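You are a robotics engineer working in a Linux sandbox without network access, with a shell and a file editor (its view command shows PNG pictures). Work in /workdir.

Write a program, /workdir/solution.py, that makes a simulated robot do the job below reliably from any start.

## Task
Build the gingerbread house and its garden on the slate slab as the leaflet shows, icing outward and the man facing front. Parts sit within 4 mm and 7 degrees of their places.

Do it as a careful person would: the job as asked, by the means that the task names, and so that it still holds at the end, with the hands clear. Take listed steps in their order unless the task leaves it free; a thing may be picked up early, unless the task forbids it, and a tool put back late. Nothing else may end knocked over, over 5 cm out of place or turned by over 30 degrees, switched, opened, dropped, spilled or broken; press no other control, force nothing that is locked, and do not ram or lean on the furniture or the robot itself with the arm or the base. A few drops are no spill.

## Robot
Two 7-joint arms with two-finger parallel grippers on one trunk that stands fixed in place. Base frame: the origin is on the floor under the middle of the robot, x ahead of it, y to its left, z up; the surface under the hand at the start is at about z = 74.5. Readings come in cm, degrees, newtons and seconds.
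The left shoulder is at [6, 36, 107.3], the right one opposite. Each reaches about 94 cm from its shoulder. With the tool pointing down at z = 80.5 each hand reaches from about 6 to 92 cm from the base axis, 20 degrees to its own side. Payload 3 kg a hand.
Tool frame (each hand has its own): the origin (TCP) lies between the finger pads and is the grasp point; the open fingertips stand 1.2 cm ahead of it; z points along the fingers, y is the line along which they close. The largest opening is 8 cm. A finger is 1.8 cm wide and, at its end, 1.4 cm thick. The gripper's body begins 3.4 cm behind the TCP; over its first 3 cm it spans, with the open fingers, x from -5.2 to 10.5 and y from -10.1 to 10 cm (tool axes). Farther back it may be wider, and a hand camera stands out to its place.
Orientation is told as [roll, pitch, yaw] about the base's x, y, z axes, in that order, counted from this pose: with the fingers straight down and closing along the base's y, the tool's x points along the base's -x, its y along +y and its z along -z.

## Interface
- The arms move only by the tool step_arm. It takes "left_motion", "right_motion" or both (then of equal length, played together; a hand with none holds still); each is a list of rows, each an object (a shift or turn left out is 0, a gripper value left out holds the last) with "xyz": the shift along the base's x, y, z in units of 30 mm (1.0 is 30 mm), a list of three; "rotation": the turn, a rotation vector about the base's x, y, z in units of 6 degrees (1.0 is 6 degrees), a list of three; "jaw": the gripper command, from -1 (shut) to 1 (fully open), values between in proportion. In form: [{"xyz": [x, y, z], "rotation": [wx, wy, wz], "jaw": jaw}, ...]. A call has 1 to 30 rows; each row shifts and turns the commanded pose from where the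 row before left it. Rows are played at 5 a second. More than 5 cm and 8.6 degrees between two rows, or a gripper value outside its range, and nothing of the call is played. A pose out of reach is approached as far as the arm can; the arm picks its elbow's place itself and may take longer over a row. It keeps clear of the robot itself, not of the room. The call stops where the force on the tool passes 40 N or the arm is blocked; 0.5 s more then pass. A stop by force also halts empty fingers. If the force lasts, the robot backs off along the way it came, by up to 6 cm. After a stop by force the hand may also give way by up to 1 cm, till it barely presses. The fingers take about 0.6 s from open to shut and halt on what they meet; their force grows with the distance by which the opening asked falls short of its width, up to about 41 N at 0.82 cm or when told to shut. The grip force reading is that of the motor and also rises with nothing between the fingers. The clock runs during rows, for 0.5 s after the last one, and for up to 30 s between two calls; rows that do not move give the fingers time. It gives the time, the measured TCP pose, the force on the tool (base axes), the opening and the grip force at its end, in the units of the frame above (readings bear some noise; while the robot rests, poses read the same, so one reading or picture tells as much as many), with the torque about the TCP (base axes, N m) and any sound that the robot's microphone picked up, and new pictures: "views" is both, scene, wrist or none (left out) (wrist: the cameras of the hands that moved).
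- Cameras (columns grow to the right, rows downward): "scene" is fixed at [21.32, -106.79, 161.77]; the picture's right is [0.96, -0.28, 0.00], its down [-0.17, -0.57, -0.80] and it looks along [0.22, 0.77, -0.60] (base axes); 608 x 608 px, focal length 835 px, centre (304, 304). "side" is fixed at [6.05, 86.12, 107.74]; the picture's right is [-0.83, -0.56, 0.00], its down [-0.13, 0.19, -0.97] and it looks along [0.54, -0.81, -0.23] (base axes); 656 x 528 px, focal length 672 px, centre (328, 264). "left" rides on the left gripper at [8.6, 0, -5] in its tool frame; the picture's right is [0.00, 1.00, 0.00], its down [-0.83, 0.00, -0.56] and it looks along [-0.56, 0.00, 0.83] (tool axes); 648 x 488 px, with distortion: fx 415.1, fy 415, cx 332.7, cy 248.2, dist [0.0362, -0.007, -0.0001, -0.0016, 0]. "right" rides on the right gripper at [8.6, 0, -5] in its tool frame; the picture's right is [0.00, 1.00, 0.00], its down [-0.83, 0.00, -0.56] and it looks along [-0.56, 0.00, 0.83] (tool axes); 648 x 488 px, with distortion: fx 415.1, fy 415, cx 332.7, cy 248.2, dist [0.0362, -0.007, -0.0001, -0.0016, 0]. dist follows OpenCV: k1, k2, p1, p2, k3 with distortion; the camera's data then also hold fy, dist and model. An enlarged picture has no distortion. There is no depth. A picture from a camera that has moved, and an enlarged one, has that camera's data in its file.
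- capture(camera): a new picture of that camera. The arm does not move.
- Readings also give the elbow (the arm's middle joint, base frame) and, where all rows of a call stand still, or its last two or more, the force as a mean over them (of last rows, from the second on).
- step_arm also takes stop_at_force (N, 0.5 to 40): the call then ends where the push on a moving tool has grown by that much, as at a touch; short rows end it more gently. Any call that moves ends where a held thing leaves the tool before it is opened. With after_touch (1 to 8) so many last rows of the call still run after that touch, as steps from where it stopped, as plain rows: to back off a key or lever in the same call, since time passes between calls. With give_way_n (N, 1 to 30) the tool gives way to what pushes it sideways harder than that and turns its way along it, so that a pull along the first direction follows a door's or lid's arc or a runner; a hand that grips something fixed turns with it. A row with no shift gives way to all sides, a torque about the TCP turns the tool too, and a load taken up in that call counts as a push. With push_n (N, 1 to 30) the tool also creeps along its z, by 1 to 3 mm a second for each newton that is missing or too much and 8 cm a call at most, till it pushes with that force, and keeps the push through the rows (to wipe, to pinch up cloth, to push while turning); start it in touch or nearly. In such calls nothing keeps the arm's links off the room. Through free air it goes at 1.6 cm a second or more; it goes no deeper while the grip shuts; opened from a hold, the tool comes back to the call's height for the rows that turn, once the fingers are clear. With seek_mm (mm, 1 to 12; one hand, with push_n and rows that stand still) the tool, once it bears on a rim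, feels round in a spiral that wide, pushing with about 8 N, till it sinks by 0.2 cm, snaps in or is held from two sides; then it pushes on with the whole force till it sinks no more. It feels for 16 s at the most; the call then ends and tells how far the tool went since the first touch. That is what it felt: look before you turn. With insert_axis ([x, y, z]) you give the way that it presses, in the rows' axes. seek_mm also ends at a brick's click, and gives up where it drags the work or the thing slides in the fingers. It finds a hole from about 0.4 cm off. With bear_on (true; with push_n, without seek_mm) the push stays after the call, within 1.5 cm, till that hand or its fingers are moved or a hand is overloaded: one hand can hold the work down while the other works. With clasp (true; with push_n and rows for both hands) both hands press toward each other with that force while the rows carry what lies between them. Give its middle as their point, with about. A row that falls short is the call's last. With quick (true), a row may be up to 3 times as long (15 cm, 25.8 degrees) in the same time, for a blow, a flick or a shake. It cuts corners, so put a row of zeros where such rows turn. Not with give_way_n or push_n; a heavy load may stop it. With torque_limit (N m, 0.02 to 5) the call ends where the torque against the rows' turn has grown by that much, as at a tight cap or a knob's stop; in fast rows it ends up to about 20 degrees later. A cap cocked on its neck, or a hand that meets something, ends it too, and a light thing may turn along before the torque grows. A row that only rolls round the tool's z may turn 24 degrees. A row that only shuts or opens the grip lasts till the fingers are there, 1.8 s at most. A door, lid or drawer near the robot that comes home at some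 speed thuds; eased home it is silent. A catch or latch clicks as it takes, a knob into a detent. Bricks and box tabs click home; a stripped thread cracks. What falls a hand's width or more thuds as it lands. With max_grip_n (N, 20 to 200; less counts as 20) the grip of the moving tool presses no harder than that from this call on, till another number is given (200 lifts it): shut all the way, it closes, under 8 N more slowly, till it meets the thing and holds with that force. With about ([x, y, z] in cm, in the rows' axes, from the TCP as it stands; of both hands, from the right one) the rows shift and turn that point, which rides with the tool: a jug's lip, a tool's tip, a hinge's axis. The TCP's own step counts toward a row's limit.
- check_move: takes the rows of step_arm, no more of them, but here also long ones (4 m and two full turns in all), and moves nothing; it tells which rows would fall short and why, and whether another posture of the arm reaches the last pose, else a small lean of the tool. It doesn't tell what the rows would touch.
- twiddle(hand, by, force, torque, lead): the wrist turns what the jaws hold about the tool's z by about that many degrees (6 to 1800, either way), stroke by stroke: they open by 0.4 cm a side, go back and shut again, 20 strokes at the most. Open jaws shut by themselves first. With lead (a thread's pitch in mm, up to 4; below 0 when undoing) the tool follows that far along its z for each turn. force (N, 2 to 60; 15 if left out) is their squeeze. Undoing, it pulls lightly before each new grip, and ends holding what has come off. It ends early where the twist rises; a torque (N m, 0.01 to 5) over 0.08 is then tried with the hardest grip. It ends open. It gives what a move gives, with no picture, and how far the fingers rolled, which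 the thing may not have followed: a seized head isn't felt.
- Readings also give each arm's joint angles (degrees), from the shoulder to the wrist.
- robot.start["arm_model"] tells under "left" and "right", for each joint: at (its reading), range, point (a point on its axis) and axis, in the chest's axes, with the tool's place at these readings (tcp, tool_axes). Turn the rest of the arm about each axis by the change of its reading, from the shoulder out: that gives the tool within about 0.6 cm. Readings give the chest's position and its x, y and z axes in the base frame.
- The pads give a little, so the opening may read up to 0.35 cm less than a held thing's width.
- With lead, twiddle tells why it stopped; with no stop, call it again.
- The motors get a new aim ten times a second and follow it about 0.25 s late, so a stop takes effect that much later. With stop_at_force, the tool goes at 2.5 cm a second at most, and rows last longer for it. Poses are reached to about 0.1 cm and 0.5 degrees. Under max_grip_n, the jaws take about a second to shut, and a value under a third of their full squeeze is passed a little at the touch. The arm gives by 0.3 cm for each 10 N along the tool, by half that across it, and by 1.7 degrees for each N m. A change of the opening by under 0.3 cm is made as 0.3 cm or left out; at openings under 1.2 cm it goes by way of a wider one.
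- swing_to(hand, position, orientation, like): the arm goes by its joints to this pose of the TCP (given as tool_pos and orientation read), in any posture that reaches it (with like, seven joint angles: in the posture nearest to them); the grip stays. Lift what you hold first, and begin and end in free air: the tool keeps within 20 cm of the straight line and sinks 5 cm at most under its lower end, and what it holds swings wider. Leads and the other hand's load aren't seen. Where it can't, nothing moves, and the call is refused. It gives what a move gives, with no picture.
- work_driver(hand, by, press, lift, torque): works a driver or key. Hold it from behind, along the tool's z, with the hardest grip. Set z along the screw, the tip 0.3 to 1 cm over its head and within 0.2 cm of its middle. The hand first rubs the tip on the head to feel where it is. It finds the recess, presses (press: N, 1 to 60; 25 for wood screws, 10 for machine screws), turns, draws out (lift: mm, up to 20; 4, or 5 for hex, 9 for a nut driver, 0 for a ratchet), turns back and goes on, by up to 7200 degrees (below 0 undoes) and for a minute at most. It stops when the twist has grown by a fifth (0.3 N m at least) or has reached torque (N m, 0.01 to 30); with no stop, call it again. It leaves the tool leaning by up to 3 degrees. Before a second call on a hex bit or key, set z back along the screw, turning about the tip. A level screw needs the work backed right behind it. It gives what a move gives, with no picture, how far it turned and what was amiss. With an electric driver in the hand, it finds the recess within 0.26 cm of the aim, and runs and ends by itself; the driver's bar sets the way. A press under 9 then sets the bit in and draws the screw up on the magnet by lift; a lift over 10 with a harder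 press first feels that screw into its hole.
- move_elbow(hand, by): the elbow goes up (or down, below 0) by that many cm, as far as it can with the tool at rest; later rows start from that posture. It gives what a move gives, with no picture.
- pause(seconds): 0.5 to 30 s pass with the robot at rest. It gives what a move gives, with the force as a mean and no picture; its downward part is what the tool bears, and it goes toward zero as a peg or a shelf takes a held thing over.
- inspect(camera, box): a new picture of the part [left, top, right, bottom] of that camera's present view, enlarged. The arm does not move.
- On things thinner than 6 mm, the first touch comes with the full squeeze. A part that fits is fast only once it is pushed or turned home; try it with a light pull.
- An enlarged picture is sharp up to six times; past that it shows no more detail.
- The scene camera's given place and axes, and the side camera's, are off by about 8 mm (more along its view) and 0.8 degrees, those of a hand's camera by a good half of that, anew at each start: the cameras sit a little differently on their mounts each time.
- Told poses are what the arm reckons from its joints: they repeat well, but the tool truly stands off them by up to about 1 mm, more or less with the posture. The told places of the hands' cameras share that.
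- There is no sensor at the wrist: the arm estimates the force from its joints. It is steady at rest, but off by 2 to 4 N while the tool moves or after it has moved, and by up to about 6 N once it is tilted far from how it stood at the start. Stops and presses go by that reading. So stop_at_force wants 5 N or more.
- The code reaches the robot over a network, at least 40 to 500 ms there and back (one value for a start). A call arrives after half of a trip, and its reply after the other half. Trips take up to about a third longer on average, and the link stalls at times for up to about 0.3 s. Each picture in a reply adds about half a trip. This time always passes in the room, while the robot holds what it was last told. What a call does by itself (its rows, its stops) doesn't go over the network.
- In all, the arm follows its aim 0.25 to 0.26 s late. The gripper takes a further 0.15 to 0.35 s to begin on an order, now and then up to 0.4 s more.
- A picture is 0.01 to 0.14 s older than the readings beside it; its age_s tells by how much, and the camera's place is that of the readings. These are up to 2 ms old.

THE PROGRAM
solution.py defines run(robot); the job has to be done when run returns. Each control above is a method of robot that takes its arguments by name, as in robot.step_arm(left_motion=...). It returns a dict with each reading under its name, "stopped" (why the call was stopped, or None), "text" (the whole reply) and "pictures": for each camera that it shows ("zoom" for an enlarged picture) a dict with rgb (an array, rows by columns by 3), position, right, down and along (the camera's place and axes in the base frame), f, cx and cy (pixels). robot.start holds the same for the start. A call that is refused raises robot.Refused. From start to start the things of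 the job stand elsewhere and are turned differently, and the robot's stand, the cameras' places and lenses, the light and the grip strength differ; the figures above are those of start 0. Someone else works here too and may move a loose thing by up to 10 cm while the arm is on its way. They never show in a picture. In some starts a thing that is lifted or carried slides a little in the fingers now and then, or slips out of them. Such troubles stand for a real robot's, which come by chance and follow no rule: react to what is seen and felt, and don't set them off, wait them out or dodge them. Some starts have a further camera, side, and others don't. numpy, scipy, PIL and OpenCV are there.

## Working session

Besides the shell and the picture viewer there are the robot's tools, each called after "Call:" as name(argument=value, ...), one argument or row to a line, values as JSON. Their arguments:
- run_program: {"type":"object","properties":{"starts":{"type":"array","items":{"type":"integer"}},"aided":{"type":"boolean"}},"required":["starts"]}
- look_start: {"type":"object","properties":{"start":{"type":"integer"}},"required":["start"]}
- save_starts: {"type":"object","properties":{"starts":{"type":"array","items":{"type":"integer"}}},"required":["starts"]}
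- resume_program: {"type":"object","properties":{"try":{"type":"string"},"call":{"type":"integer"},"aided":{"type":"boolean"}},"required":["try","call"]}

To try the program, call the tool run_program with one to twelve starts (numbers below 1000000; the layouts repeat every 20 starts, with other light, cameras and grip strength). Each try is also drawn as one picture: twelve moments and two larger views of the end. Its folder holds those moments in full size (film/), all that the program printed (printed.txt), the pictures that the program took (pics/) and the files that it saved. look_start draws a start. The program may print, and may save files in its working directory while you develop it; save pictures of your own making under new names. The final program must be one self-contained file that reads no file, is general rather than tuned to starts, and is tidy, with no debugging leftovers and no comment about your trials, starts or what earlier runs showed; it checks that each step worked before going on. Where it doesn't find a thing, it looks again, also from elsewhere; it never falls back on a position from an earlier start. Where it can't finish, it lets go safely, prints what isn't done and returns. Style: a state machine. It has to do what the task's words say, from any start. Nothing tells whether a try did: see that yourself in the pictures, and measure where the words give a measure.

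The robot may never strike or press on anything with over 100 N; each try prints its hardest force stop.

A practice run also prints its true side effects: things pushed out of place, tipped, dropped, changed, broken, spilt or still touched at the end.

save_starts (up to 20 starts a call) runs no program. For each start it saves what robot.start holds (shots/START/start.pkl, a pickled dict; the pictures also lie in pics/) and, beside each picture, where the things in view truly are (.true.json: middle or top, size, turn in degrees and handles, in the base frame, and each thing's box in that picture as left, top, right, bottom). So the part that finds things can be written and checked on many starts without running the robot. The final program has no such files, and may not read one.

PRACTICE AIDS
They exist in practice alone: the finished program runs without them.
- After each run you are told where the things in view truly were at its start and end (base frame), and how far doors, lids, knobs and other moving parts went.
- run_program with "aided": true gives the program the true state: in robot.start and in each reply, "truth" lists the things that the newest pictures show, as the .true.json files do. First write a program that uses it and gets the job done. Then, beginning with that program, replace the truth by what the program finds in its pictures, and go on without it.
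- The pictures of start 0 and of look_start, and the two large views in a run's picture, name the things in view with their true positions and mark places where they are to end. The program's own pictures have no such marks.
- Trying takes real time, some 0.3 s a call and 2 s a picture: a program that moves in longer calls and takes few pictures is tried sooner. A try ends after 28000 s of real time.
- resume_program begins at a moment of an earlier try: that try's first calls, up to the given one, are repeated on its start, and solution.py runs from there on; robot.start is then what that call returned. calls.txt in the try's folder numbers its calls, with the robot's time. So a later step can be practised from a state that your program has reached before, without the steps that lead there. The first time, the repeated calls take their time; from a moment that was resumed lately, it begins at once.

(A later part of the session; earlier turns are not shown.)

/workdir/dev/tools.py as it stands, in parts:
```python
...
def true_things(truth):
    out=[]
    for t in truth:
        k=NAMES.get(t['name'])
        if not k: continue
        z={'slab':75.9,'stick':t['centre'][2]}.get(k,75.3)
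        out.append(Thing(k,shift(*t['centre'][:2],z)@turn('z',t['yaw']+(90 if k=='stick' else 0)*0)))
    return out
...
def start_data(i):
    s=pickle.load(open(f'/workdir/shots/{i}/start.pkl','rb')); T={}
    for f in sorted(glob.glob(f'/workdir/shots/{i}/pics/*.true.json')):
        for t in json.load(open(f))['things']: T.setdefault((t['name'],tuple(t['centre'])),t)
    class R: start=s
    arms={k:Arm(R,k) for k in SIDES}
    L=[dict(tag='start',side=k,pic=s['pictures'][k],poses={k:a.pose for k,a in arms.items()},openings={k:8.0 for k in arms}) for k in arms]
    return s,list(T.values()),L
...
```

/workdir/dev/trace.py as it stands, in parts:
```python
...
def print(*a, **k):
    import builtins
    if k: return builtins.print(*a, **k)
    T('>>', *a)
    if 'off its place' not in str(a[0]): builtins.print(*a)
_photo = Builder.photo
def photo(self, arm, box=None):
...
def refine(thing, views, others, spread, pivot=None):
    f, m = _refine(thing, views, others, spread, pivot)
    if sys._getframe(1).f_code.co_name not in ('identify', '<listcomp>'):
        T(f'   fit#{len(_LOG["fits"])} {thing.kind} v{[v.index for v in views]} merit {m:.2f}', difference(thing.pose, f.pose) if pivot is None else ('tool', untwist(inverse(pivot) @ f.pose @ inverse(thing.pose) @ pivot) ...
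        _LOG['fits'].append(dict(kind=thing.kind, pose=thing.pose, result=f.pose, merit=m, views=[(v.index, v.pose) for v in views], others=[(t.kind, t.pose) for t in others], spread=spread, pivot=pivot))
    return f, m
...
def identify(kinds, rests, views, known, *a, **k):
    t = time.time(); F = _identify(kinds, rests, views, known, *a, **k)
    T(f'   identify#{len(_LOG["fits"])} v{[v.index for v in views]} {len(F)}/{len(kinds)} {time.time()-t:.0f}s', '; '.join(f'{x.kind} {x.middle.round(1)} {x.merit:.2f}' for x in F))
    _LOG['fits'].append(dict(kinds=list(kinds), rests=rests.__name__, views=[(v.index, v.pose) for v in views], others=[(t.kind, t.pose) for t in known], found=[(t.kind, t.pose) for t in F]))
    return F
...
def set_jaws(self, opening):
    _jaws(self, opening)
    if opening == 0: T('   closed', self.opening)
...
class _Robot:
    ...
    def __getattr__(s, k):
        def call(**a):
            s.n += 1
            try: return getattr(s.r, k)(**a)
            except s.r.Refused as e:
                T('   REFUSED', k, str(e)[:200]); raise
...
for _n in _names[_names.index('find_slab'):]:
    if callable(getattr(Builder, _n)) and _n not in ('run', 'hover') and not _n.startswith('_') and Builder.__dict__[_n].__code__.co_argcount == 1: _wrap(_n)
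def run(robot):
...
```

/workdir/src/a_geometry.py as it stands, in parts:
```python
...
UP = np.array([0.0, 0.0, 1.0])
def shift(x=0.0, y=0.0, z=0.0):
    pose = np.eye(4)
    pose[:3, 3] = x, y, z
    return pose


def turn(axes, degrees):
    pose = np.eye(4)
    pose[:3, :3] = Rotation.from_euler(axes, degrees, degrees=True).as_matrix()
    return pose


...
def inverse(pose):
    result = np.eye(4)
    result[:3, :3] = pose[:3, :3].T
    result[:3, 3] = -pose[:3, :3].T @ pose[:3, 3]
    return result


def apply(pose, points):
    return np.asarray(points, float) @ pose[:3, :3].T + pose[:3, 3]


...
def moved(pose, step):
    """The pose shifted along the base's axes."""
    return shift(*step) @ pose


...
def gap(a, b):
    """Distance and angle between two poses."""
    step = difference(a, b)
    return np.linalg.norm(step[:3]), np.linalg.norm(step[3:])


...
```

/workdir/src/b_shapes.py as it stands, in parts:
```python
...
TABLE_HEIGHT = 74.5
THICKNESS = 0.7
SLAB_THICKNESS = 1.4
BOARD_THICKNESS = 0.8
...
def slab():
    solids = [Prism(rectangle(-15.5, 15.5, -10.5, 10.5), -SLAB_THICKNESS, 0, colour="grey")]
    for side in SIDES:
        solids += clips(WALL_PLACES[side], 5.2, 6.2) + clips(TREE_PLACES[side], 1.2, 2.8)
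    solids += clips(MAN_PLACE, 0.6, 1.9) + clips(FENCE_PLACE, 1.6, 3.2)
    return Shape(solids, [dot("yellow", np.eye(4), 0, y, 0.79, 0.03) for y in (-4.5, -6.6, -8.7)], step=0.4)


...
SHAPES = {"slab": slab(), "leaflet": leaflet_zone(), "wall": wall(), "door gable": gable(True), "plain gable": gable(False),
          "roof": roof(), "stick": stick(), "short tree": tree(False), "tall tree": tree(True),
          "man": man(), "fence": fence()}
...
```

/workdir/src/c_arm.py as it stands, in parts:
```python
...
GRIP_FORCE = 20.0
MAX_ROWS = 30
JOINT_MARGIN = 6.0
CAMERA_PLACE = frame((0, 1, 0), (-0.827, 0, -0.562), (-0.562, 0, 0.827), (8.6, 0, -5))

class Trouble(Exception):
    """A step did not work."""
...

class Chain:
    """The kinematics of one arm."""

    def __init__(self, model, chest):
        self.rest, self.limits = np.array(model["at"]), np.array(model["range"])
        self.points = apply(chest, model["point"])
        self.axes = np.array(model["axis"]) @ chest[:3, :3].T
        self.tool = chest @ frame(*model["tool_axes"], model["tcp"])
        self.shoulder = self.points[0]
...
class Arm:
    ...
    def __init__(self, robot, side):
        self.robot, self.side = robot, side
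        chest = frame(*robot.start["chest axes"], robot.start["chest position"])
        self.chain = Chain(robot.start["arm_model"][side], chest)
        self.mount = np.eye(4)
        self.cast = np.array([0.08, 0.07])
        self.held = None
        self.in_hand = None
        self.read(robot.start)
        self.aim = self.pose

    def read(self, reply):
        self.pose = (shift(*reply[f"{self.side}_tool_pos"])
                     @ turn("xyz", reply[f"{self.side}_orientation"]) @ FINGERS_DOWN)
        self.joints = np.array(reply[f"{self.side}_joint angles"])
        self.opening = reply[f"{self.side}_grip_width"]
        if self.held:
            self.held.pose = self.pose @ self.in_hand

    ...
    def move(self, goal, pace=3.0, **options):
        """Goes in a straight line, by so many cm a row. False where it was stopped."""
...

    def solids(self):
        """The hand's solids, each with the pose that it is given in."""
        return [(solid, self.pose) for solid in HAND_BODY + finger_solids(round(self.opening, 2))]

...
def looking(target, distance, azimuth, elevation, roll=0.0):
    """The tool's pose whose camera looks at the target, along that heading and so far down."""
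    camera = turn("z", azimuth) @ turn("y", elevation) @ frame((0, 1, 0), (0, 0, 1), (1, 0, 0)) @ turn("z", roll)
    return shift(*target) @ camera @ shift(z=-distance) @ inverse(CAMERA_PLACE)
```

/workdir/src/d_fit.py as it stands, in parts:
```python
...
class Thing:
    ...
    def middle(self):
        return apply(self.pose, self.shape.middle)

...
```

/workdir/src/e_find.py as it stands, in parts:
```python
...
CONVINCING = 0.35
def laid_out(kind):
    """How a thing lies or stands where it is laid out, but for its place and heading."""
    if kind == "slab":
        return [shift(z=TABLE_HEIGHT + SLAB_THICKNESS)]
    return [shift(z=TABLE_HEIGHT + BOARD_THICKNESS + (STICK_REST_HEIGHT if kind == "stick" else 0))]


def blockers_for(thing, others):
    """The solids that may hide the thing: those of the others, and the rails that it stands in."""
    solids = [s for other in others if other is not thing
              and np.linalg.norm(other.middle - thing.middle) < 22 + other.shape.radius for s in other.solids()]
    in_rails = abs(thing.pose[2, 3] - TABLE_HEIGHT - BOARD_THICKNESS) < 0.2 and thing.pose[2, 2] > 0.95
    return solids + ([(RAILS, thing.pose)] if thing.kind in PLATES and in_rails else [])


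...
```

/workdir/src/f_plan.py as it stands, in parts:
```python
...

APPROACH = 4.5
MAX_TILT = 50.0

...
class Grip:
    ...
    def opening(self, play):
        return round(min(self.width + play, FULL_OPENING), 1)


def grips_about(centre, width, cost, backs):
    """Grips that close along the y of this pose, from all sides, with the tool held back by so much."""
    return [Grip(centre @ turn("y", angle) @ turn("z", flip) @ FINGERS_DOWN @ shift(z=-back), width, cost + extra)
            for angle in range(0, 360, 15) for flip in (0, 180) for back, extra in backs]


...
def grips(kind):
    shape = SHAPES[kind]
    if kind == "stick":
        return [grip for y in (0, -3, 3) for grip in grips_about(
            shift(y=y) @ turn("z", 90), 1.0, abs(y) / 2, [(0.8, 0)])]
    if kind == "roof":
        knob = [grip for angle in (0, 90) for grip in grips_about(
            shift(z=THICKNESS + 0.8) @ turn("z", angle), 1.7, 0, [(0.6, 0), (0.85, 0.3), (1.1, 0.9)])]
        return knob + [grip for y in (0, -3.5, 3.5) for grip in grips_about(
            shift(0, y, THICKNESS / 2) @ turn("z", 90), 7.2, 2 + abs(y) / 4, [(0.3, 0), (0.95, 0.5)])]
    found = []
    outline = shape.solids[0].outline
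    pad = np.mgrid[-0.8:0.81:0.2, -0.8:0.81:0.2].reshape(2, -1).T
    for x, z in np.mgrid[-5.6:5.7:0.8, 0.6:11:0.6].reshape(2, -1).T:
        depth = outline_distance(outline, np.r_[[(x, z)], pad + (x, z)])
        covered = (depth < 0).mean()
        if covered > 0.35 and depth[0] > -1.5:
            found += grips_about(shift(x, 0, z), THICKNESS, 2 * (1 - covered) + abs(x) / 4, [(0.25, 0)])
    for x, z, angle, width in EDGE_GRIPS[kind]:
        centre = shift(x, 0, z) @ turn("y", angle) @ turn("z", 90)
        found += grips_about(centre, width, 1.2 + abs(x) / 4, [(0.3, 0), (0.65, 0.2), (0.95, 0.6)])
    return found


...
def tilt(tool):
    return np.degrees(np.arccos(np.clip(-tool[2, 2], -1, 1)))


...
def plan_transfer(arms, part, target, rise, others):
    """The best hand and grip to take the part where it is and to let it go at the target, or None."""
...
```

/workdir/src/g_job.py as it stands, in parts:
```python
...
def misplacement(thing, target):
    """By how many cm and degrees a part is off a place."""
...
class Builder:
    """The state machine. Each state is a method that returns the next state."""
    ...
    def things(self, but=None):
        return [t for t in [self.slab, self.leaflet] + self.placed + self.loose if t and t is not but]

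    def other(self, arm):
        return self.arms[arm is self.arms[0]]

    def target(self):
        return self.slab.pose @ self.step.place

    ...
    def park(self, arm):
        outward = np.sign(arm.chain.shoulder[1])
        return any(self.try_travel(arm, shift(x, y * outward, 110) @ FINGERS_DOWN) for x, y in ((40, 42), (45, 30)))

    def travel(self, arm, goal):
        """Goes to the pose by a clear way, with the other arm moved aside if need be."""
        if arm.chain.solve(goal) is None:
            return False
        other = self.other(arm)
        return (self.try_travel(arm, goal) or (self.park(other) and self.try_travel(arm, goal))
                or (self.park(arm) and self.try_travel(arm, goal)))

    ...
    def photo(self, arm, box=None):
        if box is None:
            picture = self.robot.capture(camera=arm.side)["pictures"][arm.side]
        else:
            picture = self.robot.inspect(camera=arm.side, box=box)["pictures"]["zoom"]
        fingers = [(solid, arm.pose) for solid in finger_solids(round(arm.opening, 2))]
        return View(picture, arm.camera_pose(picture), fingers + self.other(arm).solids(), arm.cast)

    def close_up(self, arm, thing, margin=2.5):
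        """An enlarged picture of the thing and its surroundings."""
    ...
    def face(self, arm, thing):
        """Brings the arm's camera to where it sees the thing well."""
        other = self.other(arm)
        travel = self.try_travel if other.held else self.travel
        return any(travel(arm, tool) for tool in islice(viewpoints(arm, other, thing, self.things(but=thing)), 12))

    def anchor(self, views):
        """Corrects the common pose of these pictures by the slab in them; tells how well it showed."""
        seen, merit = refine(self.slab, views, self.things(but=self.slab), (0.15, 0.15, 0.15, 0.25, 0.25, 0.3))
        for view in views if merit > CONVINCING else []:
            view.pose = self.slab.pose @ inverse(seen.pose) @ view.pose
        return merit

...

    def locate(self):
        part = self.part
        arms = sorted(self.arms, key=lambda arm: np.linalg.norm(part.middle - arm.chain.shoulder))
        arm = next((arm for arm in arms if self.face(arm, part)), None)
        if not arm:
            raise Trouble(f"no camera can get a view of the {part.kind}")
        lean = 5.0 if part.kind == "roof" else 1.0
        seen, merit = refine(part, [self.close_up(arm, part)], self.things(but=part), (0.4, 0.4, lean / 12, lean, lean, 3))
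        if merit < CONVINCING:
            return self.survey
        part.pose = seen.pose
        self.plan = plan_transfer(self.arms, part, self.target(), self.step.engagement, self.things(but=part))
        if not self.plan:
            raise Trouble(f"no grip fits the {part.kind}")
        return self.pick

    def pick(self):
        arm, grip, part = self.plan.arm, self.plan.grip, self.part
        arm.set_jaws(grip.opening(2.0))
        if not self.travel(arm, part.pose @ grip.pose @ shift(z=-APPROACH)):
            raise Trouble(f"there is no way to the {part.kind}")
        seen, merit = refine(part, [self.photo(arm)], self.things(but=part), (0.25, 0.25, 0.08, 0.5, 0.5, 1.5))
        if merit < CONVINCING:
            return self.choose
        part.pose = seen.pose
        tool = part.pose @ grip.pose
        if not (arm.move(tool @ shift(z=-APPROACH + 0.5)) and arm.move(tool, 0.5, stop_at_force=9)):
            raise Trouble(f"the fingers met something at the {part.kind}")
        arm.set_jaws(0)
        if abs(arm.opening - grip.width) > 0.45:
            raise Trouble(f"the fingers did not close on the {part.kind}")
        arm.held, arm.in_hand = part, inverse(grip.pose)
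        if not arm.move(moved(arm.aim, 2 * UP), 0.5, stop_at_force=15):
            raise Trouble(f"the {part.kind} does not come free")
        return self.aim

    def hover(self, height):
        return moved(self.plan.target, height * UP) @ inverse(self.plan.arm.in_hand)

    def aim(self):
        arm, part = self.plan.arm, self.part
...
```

View /workdir/runs/009_start0/film.png

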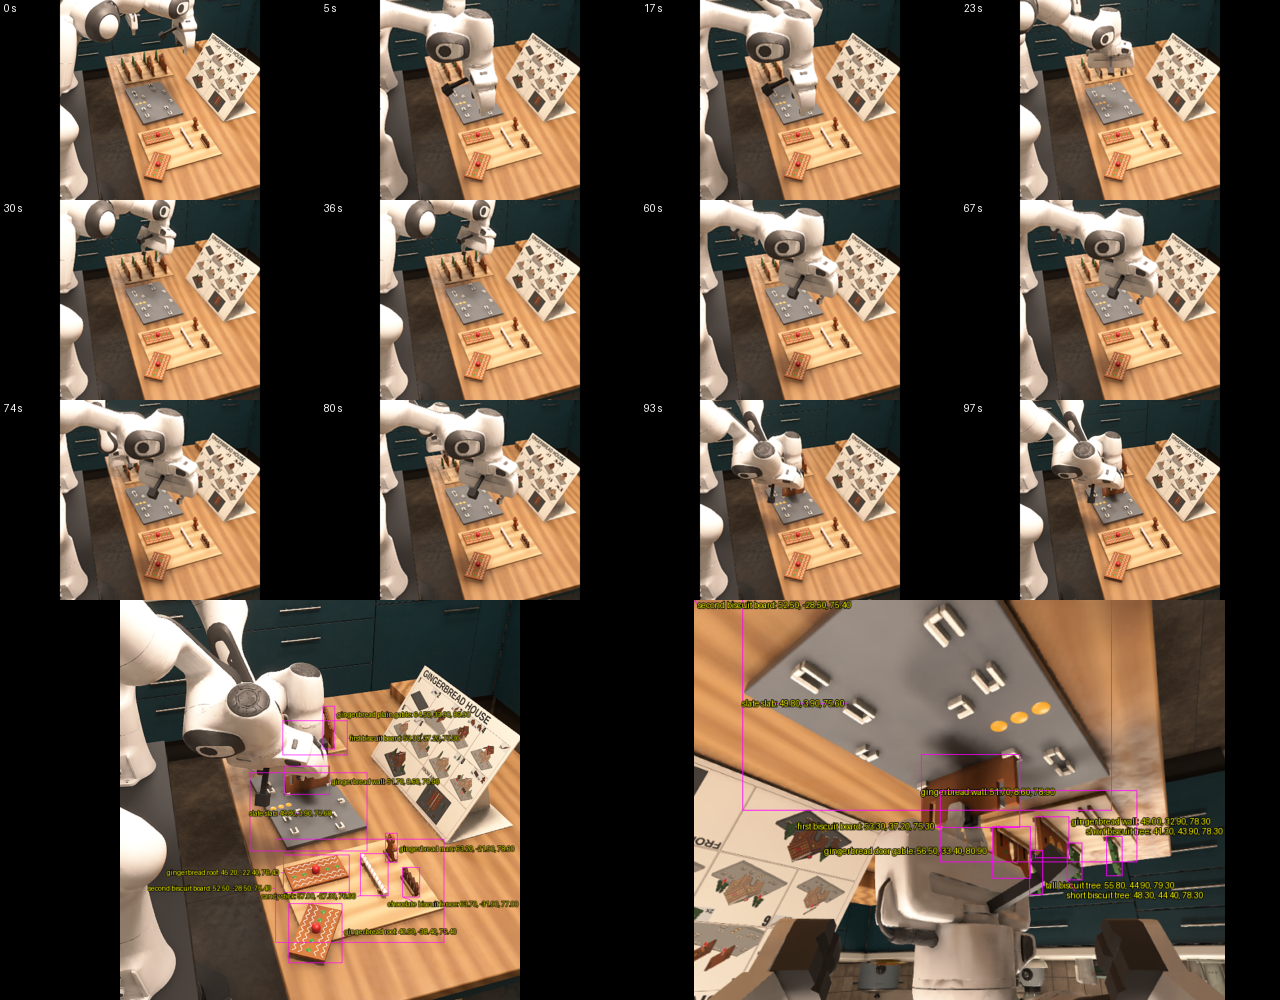

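```bash
cd /workdir && python3 - <<'E'
import re
p='src/g_job.py'; s=open(p).read()
a=s.index("    def locate(self):")
new='''    def locate(self):
        part = self.part
        arms = sorted(self.arms, key=lambda arm: np.linalg.norm(part.middle - arm.chain.shoulder))
        arm = next((arm for arm in arms if self.face(arm, part)), None)
        if not arm:
            raise Trouble(f"no camera can get a view of the {part.kind}")
        lean = 5.0 if part.kind == "roof" else 1.5
        seen, merit = refine(part, [self.close_up(arm, part)], self.things(but=part), (0.4, 0.4, lean / 12, lean, lean, 3))
        if merit < CONVINCING:
            return self.search
        part.pose = seen.pose
        self.plan = plan_transfer(self.arms, part, self.target(), self.step.engagement, self.things(but=part))
        if not self.plan:
            raise Trouble(f"no grip fits the {part.kind}")
        return self.pick

    def search(self):
        part, views = self.part, []
        centre = np.r_[part.middle[:2], TABLE_HEIGHT + 2]
        for arm in self.arms:
            side = np.sign(arm.chain.shoulder[1])
            for azimuth, elevation in ((0, 55), (-70, 55), (50, 60), (-120, 60), (0, 80)):
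                if len(views) < 3 and self.travel(arm, looking(centre, 42, azimuth * side, elevation)):
                    views.append(self.photo(arm))
        found = identify([part.kind], anyhow, views, self.things(but=part), 4.0)
        if not found:
            raise GiveUp(f"the {part.kind} is not to be seen")
        part.pose = found[0].pose
        distance, angle = misplacement(part, self.target())
        if distance < 0.3 and angle < 4:
            self.loose.remove(part)
            self.step.part = part
        return self.choose

    def pick(self):
        arm, grip, part = self.plan.arm, self.plan.grip, self.part
        arm.set_jaws(grip.opening(2.0))
        if not self.travel(arm, part.pose @ grip.pose @ shift(z=-APPROACH)):
            raise Trouble(f"there is no way to the {part.kind}")
        seen, merit = refine(part, [self.photo(arm)], self.things(but=part), (0.25, 0.25, 0.08, 0.5, 0.5, 1.5))
        if merit < CONVINCING:
            return self.choose
        part.pose = seen.pose
        tool = part.pose @ grip.pose
        arm.engaged = True
        if not (arm.move(tool @ shift(z=-APPROACH + 0.5)) and arm.move(tool, 0.5, stop_at_force=9)):
            raise Trouble(f"the fingers met something at the {part.kind}")
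        seen, merit = refine(part, [self.photo(arm)], self.things(but=part), (0.25, 0.25, 0.08, 0.5, 0.5, 1.5))
        if merit < CONVINCING or misplacement(seen, part.pose)[0] > 0.5:
            raise Trouble(f"the {part.kind} is no longer between the fingers")
        arm.set_jaws(0)
        if abs(arm.opening - grip.width) > 0.45:
            arm.set_jaws(grip.opening(2.0))
            raise Trouble(f"the fingers did not close on the {part.kind}")
        arm.held, arm.in_hand = part, inverse(grip.pose)
        if not arm.move(moved(arm.aim, 2 * UP), 0.5, stop_at_force=15):
            raise Trouble(f"the {part.kind} does not come free")
        arm.engaged = False
        return self.aim

    def hover(self, height):
        return moved(self.plan.target, height * UP) @ inverse(self.plan.arm.in_hand)

    def measure_held(self):
        """Finds how the part sits in the fingers, from both hands' pictures of it and the slab."""
        arm, part = self.plan.arm, self.part
        helper = self.other(arm)
        own, beside = [self.photo(arm)], [self.photo(helper), self.close_up(helper, part)]
        if max(self.anchor(own), self.anchor(beside)) < CONVINCING:
            raise GiveUp("the slab is not where it was")
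        self.helper_pose = beside[0].pose
        for spread in ((0.4, 0.12, 0.4, 1, 4, 1), (0.9, 0.15, 0.9, 2, 12, 2)):
            seen, merit = refine(part, own + beside[1:], self.things(but=part), spread, arm.pose)
            if merit > CONVINCING:
                arm.hold(part, seen.pose)
                return
        raise GiveUp(f"the {part.kind} is not seen in the fingers")

    def aim(self):
        arm, height = self.plan.arm, self.step.engagement + self.HOVER
        if not self.travel(arm, self.hover(height)):
            raise Trouble("there is no way to the slab")
        self.face(self.other(arm), self.part)
        return self.align

    def align(self):
        arm, height = self.plan.arm, self.step.engagement + self.HOVER
        for _ in range(4):
            self.measure_held()
            distance, angle = gap(arm.pose, self.hover(height))
            arm.move(self.hover(height), 0.5)
            if distance < 0.35 and angle < 2.5:
                return self.insert
        raise Trouble(f"the {self.part.kind} does not stay still in the fingers")

    def insert(self):
        arm, drop = self.plan.arm, self.plan.drop
        arm.engaged = True
        for height, pace in ((max(self.step.engagement - 0.6, drop + 0.5), 0.25), (drop + 0.5, 0.4), (drop, 0.12)):
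            if gap(arm.aim, self.hover(height))[0] > 0.01 and not arm.move(self.hover(height), pace, stop_at_force=7):
                break
        self.measure_held()
        distance, angle = misplacement(self.part, moved(self.target(), drop * UP))
        if distance < 0.27 and angle < 3.5:
            return self.release
        self.step.tries += 1
        if self.step.tries > self.MAX_TRIES:
            raise GiveUp(f"the {self.part.kind} does not go in")
        rise = self.hover(self.step.engagement + self.HOVER)[2, 3] - arm.aim[2, 3]
        arm.move(moved(arm.aim, max(rise, 0.5) * UP), 0.5, stop_at_force=15)
        return self.align

    def release(self):
        arm = self.plan.arm
        arm.held = None
        arm.set_jaws(self.plan.grip.opening(1.0))
        arm.back_out()
        self.part.pose = self.plan.target
        return self.check

    def check(self):
        arm, part = self.plan.arm, self.part
        own, beside = self.photo(arm), self.close_up(self.other(arm), part)
        self.anchor([own])
        beside.pose = self.helper_pose
        seen, merit = refine(part, [own, beside], self.things(but=part), (0.25, 0.25, 0.25, 2.5, 2.5, 2.5))
        distance, angle = misplacement(seen, self.target())
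        print(f"{self.step.name}: {10 * distance:.1f} mm and {angle:.1f} degrees off its place")
        if merit < CONVINCING:
            return self.search
        part.pose = seen.pose
        if distance > 0.3 or angle > 4.5:
            raise Trouble(f"the {self.step.name} is not in its place")
        self.loose.remove(part)
        self.step.part = part
        return self.choose

    def recover(self):
        if any(arm.held for arm in self.arms):
            self.step.tries += 1
            return self.aim if self.step.tries <= self.MAX_TRIES else self.finish
        for arm in self.arms:
            if arm.engaged:
                arm.back_out()
        return self.choose

    def find_dropped(self):
        arm = self.plan.arm
        arm.held = None
        arm.set_jaws(self.plan.grip.opening(1.0))
        arm.back_out()
        return self.search

    def finish(self):
        for arm in self.arms:
            self.park(arm)
        missing = [step.name for step in self.steps if not step.part]
        print("Not done: " + ", ".join(missing) if missing else "The house and its garden are built.")

    def run(self):
        state = self.find_slab
        while state:
            try:
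                state = state()
            except Trouble as trouble:
                print(f"Trouble: {trouble}")
                if isinstance(trouble, GiveUp) or not self.step:
                    return
                state = self.find_dropped if isinstance(trouble, Slipped) else self.recover


def run(robot):
    Builder(robot).run()
'''
open(p,'w').write(s[:a]+new)

p='src/c_arm.py'; s=open(p).read()
s=s.replace('''class Chain:''','''class GiveUp(Trouble):
    """Nothing more can be done."""


class Chain:''')
s=s.replace('''        self.in_hand = None
''','''        self.in_hand = None
        self.engaged = False
''')
s=s.replace('''    def solids(self):
        """The hand's''','''    def hold(self, part, pose):
        self.held, self.in_hand, part.pose = part, inverse(self.pose) @ pose, pose

    def back_out(self):
        self.engaged = False
        self.move(self.aim @ shift(z=-APPROACH), 1.0)

    def solids(self):
        """The hand's''')
s=s.replace("MAX_ROWS = 30\n","MAX_ROWS = 30\nAPPROACH = 4.5\n")
open(p,'w').write(s)
p='src/f_plan.py'; s=open(p).read()
s=s.replace("APPROACH = 4.5\n","")
s=s.replace('''        if covered > 0.35 and depth[0] > -1.5:
            found += grips_about(shift(x, 0, z), THICKNESS, 2 * (1 - covered) + abs(x) / 4, [(0.25, 0)])''','''        if covered > 0.35 and depth[0] > -2.1:
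            cost = 2 * (1 - covered) + abs(x) / 4 + 0.5 * max(0, depth[0] + 1.8)
            found += grips_about(shift(x, 0, z), THICKNESS, cost, [(0.25, 0)])''')
s=s.replace("found += grips_about(centre, width, 1.2 + abs(x) / 4,","found += grips_about(centre, width, 1.8 + abs(x) / 4,")
open(p,'w').write(s)
p='src/e_find.py'; s=open(p).read()
s=s.replace('''def blockers_for(''','''def anyhow(kind):
    """The ways in which a loose part may lie or stand."""
    turns = [turn("x", angle) for angle in {"stick": (0,), "roof": (0, 180)}.get(kind, (0, 90, -90))]
    return [shift(z=TABLE_HEIGHT + height - apply(pose, SHAPES[kind].skin)[:, 2].min()) @ pose
            for pose in turns for height in (0, BOARD_THICKNESS, SLAB_THICKNESS + 0.4)] + laid_out(kind)


def blockers_for(''')
open(p,'w').write(s)

p='dev/trace.py'; s=open(p).read()
s=s.replace('''            try: return getattr(s.r, k)(**a)
''','''            try:
                r = getattr(s.r, k)(**a)
                if r.get('truth') and r.get('pictures'): _LOG.setdefault('truth', {})[len(_LOG['views'])] = r['truth']
                return r
''')
s=s.replace("_n not in ('run', 'hover')","_n not in ('run', 'hover', 'measure_held')")
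s=s.replace('''    T('>>', *a)
''','''    T('>>', *a)
    if 'Trouble' in str(a[0]): a = (f'[{_B[-1]}]',) + a
''')
open(p,'w').write(s)
E
./build.sh dev/trace.py
cat > dev/plans.py <<'E'
from tools import *
for i in map(int,sys.argv[1:]):
    s,T,L=start_data(i)
    class R: start=s
    B=Builder(R); things=true_things(T); B.slab=[t for t in things if t.kind=='slab'][0]; B.leaflet=Thing('leaflet',B.slab.pose); B.loose=[t for t in things if t.kind!='slab']
    print('layout',i)
    for st in B.steps:
        B.step=st; parts=[t for t in B.loose if t.kind==st.kind]
        if not parts: print('  ',st.name,'not in truth'); continue
        part=min(parts,key=lambda t:t.middle[0]); t=time.time()
        P=plan_transfer(B.arms,part,B.target(),st.engagement,B.things(but=part))
        if P: print('  ',st.name,P.arm.side,P.grip.pose[:3,3].round(1),'w',P.grip.width,'tilt',round(tilt(part.pose@P.grip.pose)),round(tilt(P.target@P.grip.pose)),P.drop,round(P.cost,1),f'{time.time()-t:.0f}s')
        else: print('  ',st.name,'NO PLAN',f'{time.time()-t:.0f}s')
        part.pose=B.target(); B.loose.remove(part); st.part=part
E
export PYTHONPATH=dev:$PYTHONPATH; cat dev/lib.py; python3 dev/plans.py 0 7
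```

```text
1600 solution.py
import glob,sys,pickle,json
sys.path.insert(0,'/workdir/dev')
from sheet import sheet
for _f in sorted(glob.glob('/workdir/src/*.py')): exec(compile(open(_f).read(),_f,'exec'))
np.set_printoptions(precision=2,suppress=True,linewidth=160)
layout 0
   left wall left [ 0.  -0.   4.4] w 0.7 tilt 0 0 0.05 1.5 4s
   right wall left [-5.7  0.   5. ] w 0.7 tilt 15 15 0.05 3.6 3s
   door gable left [0.  0.  9.2] w 0.7 tilt 0 0 0.05 1.1 2s
   plain gable left [ 0.  -0.   9.2] w 0.7 tilt 0 0 0.05 1.2 2s
   left roof right [-0.2  0.   2.3] w 1.7 tilt 15 25 0.05 1.7 1s
   right roof right [ 0.2 -0.   2.3] w 1.7 tilt 15 25 0.05 1.8 1s
   candy stick right [0.  0.  0.8] w 1.0 tilt 0 0 0.05 1.6 1s
   left short tree left [-0.9  0.   3.8] w 0.7 tilt 15 15 0.05 2.8 5s
   right short tree left [0.9 0.  5.6] w 0.7 tilt 15 15 0.05 3.2 4s
   left tall tree left [0.  0.  5.6] w 3.6 tilt 0 0 0.05 4.1 5s
   right tall tree left [0.  0.5 5.4] w 3.6 tilt 30 30 0.05 4.3 6s
   man right [ 0.  -0.   5.6] w 0.7 tilt 0 0 0.05 1.6 1s
   fence right [-0.  -0.3  2.6] w 6.4 tilt 30 30 0.05 4.4 5s
layout 7
   left wall right [ 0.  -0.   4.4] w 0.7 tilt 0 0 0.05 1.3 2s
   right wall left [5.7 0.  5. ] w 0.7 tilt 15 15 0.05 3.7 3s
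   door gable left [0.  0.  9.2] w 0.7 tilt 0 0 0.05 1.0 1s
   plain gable left [-0.1 -0.   9.2] w 0.7 tilt 15 15 0.05 1.3 2s
   left roof left [-0.2 -0.   2.3] w 1.7 tilt 15 25 0.05 2.2 1s
   right roof right [ 0.2 -0.   2.3] w 1.7 tilt 15 25 0.05 1.8 1s
   candy stick right [-0.  -0.   0.8] w 1.0 tilt 0 0 0.05 1.4 0s
   left short tree right [ 0.7 -0.   5. ] w 0.7 tilt 15 15 0.05 3.4 7s
   right short tree left [0.9 0.  5. ] w 0.7 tilt 30 30 0.05 3.7 5s
   left tall tree left [-0.  -0.   5.6] w 3.6 tilt 0 0 0.05 4.0 5s
   right tall tree left [0.  0.5 5.4] w 3.6 tilt 30 30 0.05 4.2 6s
   man right [ 0.  -0.   5.6] w 0.7 tilt 0 0 0.05 1.5 1s
   fence right [-0.  -0.2  2.6] w 6.4 tilt 15 15 0.05 5.3 5s
```

Call:
run_program(
  starts=[2,3,4,5,6,7],
  aided=true,
)

```text
start 2: the program ran to its end; ended at 559 s after 343 calls; force stops 0; side effects: gb crown0 is still touched; picture: runs/010_start2/film.png
truly, at the start (base frame, cm): slate slab middle [52.1, -7.5, 75.6], turned -95.0 degrees; gingerbread wall middle [38.9, 22.2, 78.3], turned -86.0 degrees; gingerbread door gable middle [53.4, 23.2, 80.9], turned -86.0 degrees; short biscuit tree middle [38.1, 33.7, 78.3], turned -86.0 degrees; tall biscuit tree middle [52.6, 34.6, 79.3], turned -86.0 degrees; gingerbread roof middle [45.0, -32.0, 76.4], turned -90.0 degrees; gingerbread wall middle [45.9, 22.7, 78.3], turned -86.0 degrees; gingerbread plain gable middle [61.3, 23.7, 80.9], turned -86.0 degrees; short biscuit tree middle [45.1, 34.1, 78.3], turned -86.0 degrees; tall biscuit tree middle [60.6, 35.2, 79.3], turned -86.0 degrees; gingerbread roof middle [37.4, -47.6, 76.4], turned -13.0 degrees; gingerbread man middle [63.0, -32.5, 78.6], turned -90.0 degrees; chocolate biscuit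 fence middle [63.0, -42.5, 77.0], turned -90.0 degrees; candy stick middle [56.5, -37.5, 76.6], turned 1.0 degrees; first biscuit board middle [50.1, 26.9, 75.3], turned -86.0 degrees; second biscuit board middle [52.0, -38.5, 75.4], turned -90.0 degrees
truly, at the end (base frame, cm): slate slab middle [52.1, -7.5, 75.6], turned -95.0 degrees; gingerbread wall middle [54.8, -3.3, 78.9], turned 175.0 degrees; gingerbread door gable middle [49.9, -7.4, 81.5], turned -95.0 degrees; short biscuit tree middle [56.9, 3.3, 78.9], turned 86.0 degrees; tall biscuit tree middle [56.7, 3.7, 87.4], turned 176.0 degrees; gingerbread roof middle [54.2, -11.4, 85.6], turned -95.0 degrees; gingerbread wall middle [54.1, -12.3, 78.9], turned -5.0 degrees; gingerbread plain gable middle [58.9, -8.2, 81.5], turned 85.0 degrees; short biscuit tree middle [55.2, -19.1, 78.9], turned -95.0 degrees; tall biscuit tree middle [60.6, 35.2, 79.3], turned -86.0 degrees; gingerbread roof middle [54.8, -4.3, 85.6], turned -95.0 degrees; gingerbread man middle [63.2, -32.5, 78.6], turned -90.0 degrees; chocolate biscuit fence middle [63.2, -42.5, 77.0], turned -90.0 degrees; candy stick middle [54.7, -7.8, 87.7], turned -95.0 degrees; gingerbread leaflet middle [87.2, -7.4, 87.8], turned -88.0 degrees; first biscuit board middle [50.1, 26.9, 75.3], turned -86.0 degrees
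[pick] Trouble: the wall is no longer between the fingers
[pick] Trouble: the wall is no longer between the fingers
[align] Trouble: the tall tree is not seen in the fingers

start 3: the program ran to its end; ended at 131 s after 61 calls; force stops 0; side effects: none; picture: runs/010_start3/film.png
truly, at the start (base frame, cm): slate slab middle [41.3, -2.1, 75.6], turned -90.0 degrees; gingerbread wall middle [35.9, 27.5, 78.3], turned -93.0 degrees; gingerbread door gable middle [50.4, 26.6, 80.9], turned -93.0 degrees; short biscuit tree middle [36.6, 39.0, 78.3], turned -93.0 degrees; tall biscuit tree middle [51.1, 38.1, 79.3], turned -93.0 degrees; gingerbread roof middle [37.6, -26.2, 76.4], turned -92.0 degrees; gingerbread wall middle [42.9, 27.1, 78.3], turned -93.0 degrees; gingerbread plain gable middle [58.4, 26.1, 80.9], turned -93.0 degrees; short biscuit tree middle [43.6, 38.6, 78.3], turned -93.0 degrees; tall biscuit tree middle [59.1, 37.6, 79.3], turned -93.0 degrees; gingerbread roof middle [40.6, -43.9, 76.4], turned -170.0 degrees; gingerbread man middle [55.6, -27.3, 78.6], turned -92.0 degrees; chocolate biscuit fence middle [55.2, -37.3, 77.0], turned -92.0 degrees; candy stick middle [48.9, -32.0, 76.6], turned 0.0 degrees; first biscuit board middle [47.6, 30.8, 75.3], turned -93.0 degrees; gingerbread leaflet middle [84.4, 0.3, 87.8], turned -94.0 degrees
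truly, at the end (base frame, cm): slate slab middle [41.3, -2.1, 75.6], turned -90.0 degrees; gingerbread wall middle [35.9, 27.5, 78.3], turned -93.0 degrees; gingerbread door gable middle [50.4, 26.6, 80.9], turned -93.0 degrees; short biscuit tree middle [36.6, 39.0, 78.3], turned -93.0 degrees; tall biscuit tree middle [51.1, 38.1, 79.3], turned -93.0 degrees; gingerbread roof middle [37.6, -26.2, 76.4], turned -92.0 degrees; gingerbread wall middle [42.9, 27.1, 78.3], turned -93.0 degrees; gingerbread plain gable middle [58.4, 26.1, 80.9], turned -93.0 degrees; short biscuit tree middle [43.6, 38.6, 78.3], turned -93.0 degrees; tall biscuit tree middle [59.1, 37.6, 79.3], turned -93.0 degrees; gingerbread roof middle [40.6, -43.9, 76.4], turned -170.0 degrees; gingerbread man middle [55.6, -27.3, 78.6], turned -92.0 degrees; chocolate biscuit fence middle [55.2, -37.3, 77.0], turned -92.0 degrees; candy stick middle [48.9, -32.0, 76.6], turned 0.0 degrees; second biscuit board middle [44.4, -32.9, 75.4], turned -92.0 degrees; first biscuit board middle [47.6, 30.8, 75.3], turned -93.0 degrees
[pick] Trouble: there is no way to the wall
[pick] Trouble: there is no way to the wall
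[pick] Trouble: there is no way to the wall
[pick] Trouble: there is no way to the wall
[pick] Trouble: there is no way to the wall
[pick] Trouble: there is no way to the wall
[pick] Trouble: there is no way to the wall
Not done: left wall, right wall, door gable, plain gable, left roof, right roof, candy stick, left short tree, right short tree, left tall tree, right tall tree, man, fence

start 4: the program ran to its end; ended at 282 s after 184 calls; force stops 0; side effects: none; picture: runs/010_start4/film.png
truly, at the start (base frame, cm): slate slab middle [49.4, 8.3, 75.6], turned -93.0 degrees; gingerbread wall middle [35.1, 36.8, 78.3], turned -92.0 degrees; gingerbread door gable middle [49.6, 36.2, 80.9], turned -92.0 degrees; short biscuit tree middle [35.5, 48.2, 78.3], turned -92.0 degrees; tall biscuit tree middle [50.0, 47.7, 79.3], turned -92.0 degrees; gingerbread roof middle [36.8, -15.1, 76.4], turned 103.0 degrees; gingerbread wall middle [42.1, 36.5, 78.3], turned -92.0 degrees; gingerbread plain gable middle [57.6, 35.9, 80.9], turned -92.0 degrees; short biscuit tree middle [42.5, 48.0, 78.3], turned -92.0 degrees; tall biscuit tree middle [58.0, 47.4, 79.3], turned -92.0 degrees; gingerbread roof middle [36.5, -34.5, 76.4], turned 39.0 degrees; gingerbread man middle [58.0, -17.5, 78.6], turned -90.0 degrees; chocolate biscuit fence middle [58.0, -27.5, 77.0], turned -90.0 degrees; candy stick middle [51.5, -22.5, 76.6], turned 1.0 degrees; first biscuit board middle [46.7, 40.3, 75.3], turned -92.0 degrees; second biscuit board middle [47.0, -23.5, 75.4], turned -90.0 degrees
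truly, at the end (base frame, cm): slate slab middle [49.4, 8.3, 75.6], turned -93.0 degrees; gingerbread wall middle [52.1, 12.5, 78.9], turned 177.0 degrees; gingerbread door gable middle [47.4, 8.2, 81.5], turned -93.0 degrees; short biscuit tree middle [35.5, 48.3, 78.3], turned -92.0 degrees; tall biscuit tree middle [50.0, 47.7, 79.3], turned -92.0 degrees; gingerbread roof middle [36.8, -15.1, 76.4], turned 103.0 degrees; gingerbread wall middle [51.6, 3.6, 78.9], turned -3.0 degrees; gingerbread plain gable middle [56.4, 7.7, 81.5], turned 86.0 degrees; short biscuit tree middle [42.5, 48.0, 78.3], turned -92.0 degrees; tall biscuit tree middle [58.0, 47.4, 79.3], turned -92.0 degrees; gingerbread roof middle [52.0, 17.9, 78.8], turned -93.0 degrees; gingerbread man middle [58.0, -17.5, 78.6], turned -90.0 degrees; chocolate biscuit fence middle [58.0, -27.5, 77.0], turned -90.0 degrees; candy stick middle [51.5, -22.5, 76.6], turned -4.0 degrees; second biscuit board middle [47.0, -23.5, 75.4], turned -90.0 degrees
truly, parts that move: pink mailer left outer wall turns from 90 (shut) to 0 (open) degrees: -0 at the start, -0 to -0 on the way, -0 at the end
[search] Trouble: the roof is not to be seen

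start 5: the program ran to its end; ended at 339 s after 183 calls; force stops 0; side effects: none; picture: runs/010_start5/film.png
truly, at the start (base frame, cm): slate slab middle [46.1, -5.7, 75.6], turned -88.0 degrees; gingerbread wall middle [35.6, 23.0, 78.3], turned -89.0 degrees; gingerbread door gable middle [50.1, 23.2, 80.9], turned -89.0 degrees; short biscuit tree middle [35.4, 34.5, 78.3], turned -89.0 degrees; tall biscuit tree middle [49.9, 34.7, 79.3], turned -89.0 degrees; gingerbread roof middle [34.0, -30.4, 76.4], turned -177.0 degrees; gingerbread wall middle [42.6, 23.1, 78.3], turned -89.0 degrees; gingerbread plain gable middle [58.1, 23.4, 80.9], turned -89.0 degrees; short biscuit tree middle [42.4, 34.6, 78.3], turned -89.0 degrees; tall biscuit tree middle [57.9, 34.9, 79.3], turned -89.0 degrees; gingerbread roof middle [43.2, -47.1, 76.4], turned 178.0 degrees; gingerbread man middle [58.0, -32.5, 78.6], turned -90.0 degrees; chocolate biscuit fence middle [58.0, -42.5, 77.0], turned -90.0 degrees; candy stick middle [51.5, -37.5, 76.6], turned 0.0 degrees; first biscuit board middle [47.1, 27.2, 75.3], turned -89.0 degrees; gingerbread leaflet middle [84.0, -8.0, 87.8], turned -92.0 degrees
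truly, at the end (base frame, cm): slate slab middle [46.1, -5.7, 75.6], turned -88.0 degrees; gingerbread wall middle [48.4, -1.2, 78.9], turned -178.0 degrees; gingerbread door gable middle [44.0, -5.9, 81.5], turned -88.0 degrees; short biscuit tree middle [35.4, 34.5, 78.3], turned -89.0 degrees; tall biscuit tree middle [49.9, 34.7, 79.3], turned -89.0 degrees; gingerbread roof middle [48.3, 4.1, 78.8], turned 92.0 degrees; gingerbread wall middle [48.7, -10.2, 78.9], turned 2.0 degrees; gingerbread plain gable middle [53.0, -5.6, 81.5], turned 92.0 degrees; short biscuit tree middle [42.4, 34.6, 78.3], turned -89.0 degrees; tall biscuit tree middle [57.9, 34.9, 79.3], turned -89.0 degrees; gingerbread roof middle [43.2, -47.1, 76.4], turned 178.0 degrees; gingerbread man middle [58.0, -32.5, 78.6], turned -90.0 degrees; chocolate biscuit fence middle [58.0, -42.5, 77.0], turned -90.0 degrees; candy stick middle [51.5, -37.5, 76.6], turned 3.0 degrees; second biscuit board middle [47.0, -38.5, 75.4], turned -90.0 degrees
[search] Trouble: the roof is not to be seen

start 6: the program ran to its end; ended at 134 s after 61 calls; force stops 0; side effects: none; picture: runs/010_start6/film.png
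truly, at the start (base frame, cm): slate slab middle [52.5, 4.7, 75.6], turned -90.0 degrees; gingerbread wall middle [39.7, 30.6, 78.3], turned -87.0 degrees; gingerbread door gable middle [54.1, 31.4, 80.9], turned -87.0 degrees; short biscuit tree middle [39.0, 42.1, 78.3], turned -87.0 degrees; tall biscuit tree middle [53.5, 42.9, 79.3], turned -87.0 degrees; gingerbread roof middle [41.0, -22.7, 76.4], turned -135.0 degrees; gingerbread wall middle [46.7, 31.0, 78.3], turned -87.0 degrees; gingerbread plain gable middle [62.1, 31.8, 80.9], turned -87.0 degrees; short biscuit tree middle [46.0, 42.5, 78.3], turned -87.0 degrees; tall biscuit tree middle [61.5, 43.3, 79.3], turned -87.0 degrees; gingerbread roof middle [46.7, -39.3, 76.4], turned 89.0 degrees; gingerbread man middle [63.1, -23.3, 78.6], turned -91.0 degrees; chocolate biscuit fence middle [62.9, -33.3, 77.0], turned -91.0 degrees; candy stick middle [56.5, -28.1, 76.6], turned 0.0 degrees; first biscuit board middle [50.9, 35.2, 75.3], turned -87.0 degrees; second biscuit board middle [52.0, -29.0, 75.4], turned -91.0 degrees
truly, at the end (base frame, cm): slate slab middle [52.5, 4.7, 75.6], turned -90.0 degrees; gingerbread wall middle [39.7, 30.6, 78.3], turned -87.0 degrees; gingerbread door gable middle [54.1, 31.4, 80.9], turned -87.0 degrees; short biscuit tree middle [39.0, 42.1, 78.3], turned -87.0 degrees; tall biscuit tree middle [53.5, 42.9, 79.3], turned -87.0 degrees; gingerbread roof middle [41.0, -22.7, 76.4], turned -135.0 degrees; gingerbread wall middle [46.7, 31.0, 78.3], turned -87.0 degrees; gingerbread plain gable middle [62.1, 31.8, 80.9], turned -87.0 degrees; short biscuit tree middle [46.0, 42.5, 78.3], turned -87.0 degrees; tall biscuit tree middle [61.5, 43.3, 79.3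], turned -87.0 degrees; gingerbread roof middle [46.7, -39.3, 76.4], turned 89.0 degrees; gingerbread man middle [63.1, -23.3, 78.6], turned -91.0 degrees; chocolate biscuit fence middle [62.9, -33.3, 77.0], turned -91.0 degrees; candy stick middle [56.5, -28.1, 76.6], turned 0.0 degrees; first biscuit board middle [50.9, 35.2, 75.3], turned -87.0 degrees; second biscuit board middle [52.0, -29.0, 75.4], turned -91.0 degrees
[pick] Trouble: there is no way to the wall
[pick] Trouble: there is no way to the wall
[pick] Trouble: there is no way to the wall
[pick] Trouble: there is no way to the wall
[pick] Trouble: there is no way to the wall
[pick] Trouble: there is no way to the wall
[pick] Trouble: there is no way to the wall
Not done: left wall, right wall, door gable, plain gable, left roof, right roof, candy stick, left short tree, right short tree, left tall tree, right tall tree, man, fence

start 7: the program ran to its end; ended at 609 s after 310 calls; force stops 0; side effects: none; picture: runs/010_start7/film.png
truly, at the start (base frame, cm): slate slab middle [38.5, -4.8, 75.6], turned -89.0 degrees; gingerbread wall middle [31.0, 21.2, 78.3], turned -91.0 degrees; gingerbread door gable middle [45.5, 21.0, 80.9], turned -91.0 degrees; short biscuit tree middle [31.1, 32.7, 78.3], turned -91.0 degrees; tall biscuit tree middle [45.6, 32.5, 79.3], turned -91.0 degrees; gingerbread roof middle [27.6, -29.7, 76.4], turned -5.0 degrees; gingerbread wall middle [38.0, 21.1, 78.3], turned -91.0 degrees; gingerbread plain gable middle [53.5, 20.8, 80.9], turned -91.0 degrees; short biscuit tree middle [38.1, 32.6, 78.3], turned -91.0 degrees; tall biscuit tree middle [53.6, 32.3, 79.3], turned -91.0 degrees; gingerbread roof middle [37.7, -44.6, 76.4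], turned -28.0 degrees; gingerbread man middle [53.7, -34.4, 78.6], turned -98.0 degrees; chocolate biscuit fence middle [52.3, -44.3, 77.0], turned -98.0 degrees; candy stick middle [46.6, -38.5, 76.6], turned -8.0 degrees; gingerbread leaflet middle [75.4, -7.3, 87.8], turned -87.0 degrees; first biscuit board middle [42.5, 25.0, 75.3], turned -91.0 degrees
truly, at the end (base frame, cm): slate slab middle [38.5, -4.8, 75.6], turned -89.0 degrees; gingerbread wall middle [40.9, -0.2, 78.9], turned -179.0 degrees; gingerbread door gable middle [36.5, -4.8, 81.5], turned -89.0 degrees; short biscuit tree middle [31.2, 32.7, 78.3], turned -91.0 degrees; tall biscuit tree middle [45.7, 32.5, 79.3], turned -91.0 degrees; gingerbread roof middle [41.0, -1.2, 85.6], turned -89.0 degrees; gingerbread wall middle [41.0, -9.3, 78.9], turned 1.0 degrees; gingerbread plain gable middle [45.5, -4.7, 81.5], turned 91.0 degrees; short biscuit tree middle [38.2, 32.6, 78.3], turned -91.0 degrees; tall biscuit tree middle [53.7, 32.3, 79.3], turned -91.0 degrees; gingerbread roof middle [41.0, -8.3, 85.6], turned 91.0 degrees; gingerbread man middle [53.7, -34.4, 78.6], turned -98.0 degrees; chocolate biscuit fence middle [52.3, -44.3, 77.0], turned -98.0 degrees; candy stick middle [40.9, -4.7, 87.8], turned 91.0 degrees; second biscuit board middle [42.0, -38.8, 75.4], turned -98.0 degrees; first biscuit board middle [42.5, 25.0, 75.3], turned -91.0 degrees
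[aim] Trouble: the roof slipped out of the fingers
[aim] Trouble: the roof slipped out of the fingers
[pick] Trouble: there is no way to the short tree
[pick] Trouble: there is no way to the short tree
[pick] Trouble: there is no way to the short tree
[pick] Trouble: there is no way to the short tree
[pick] Trouble: there is no way to the short tree
[pick] Trouble: there is no way to the short tree
[pick] Trouble: there is no way to the short tree
Not done: left short tree, right short tree, left tall tree, right tall tree, man, fence
```

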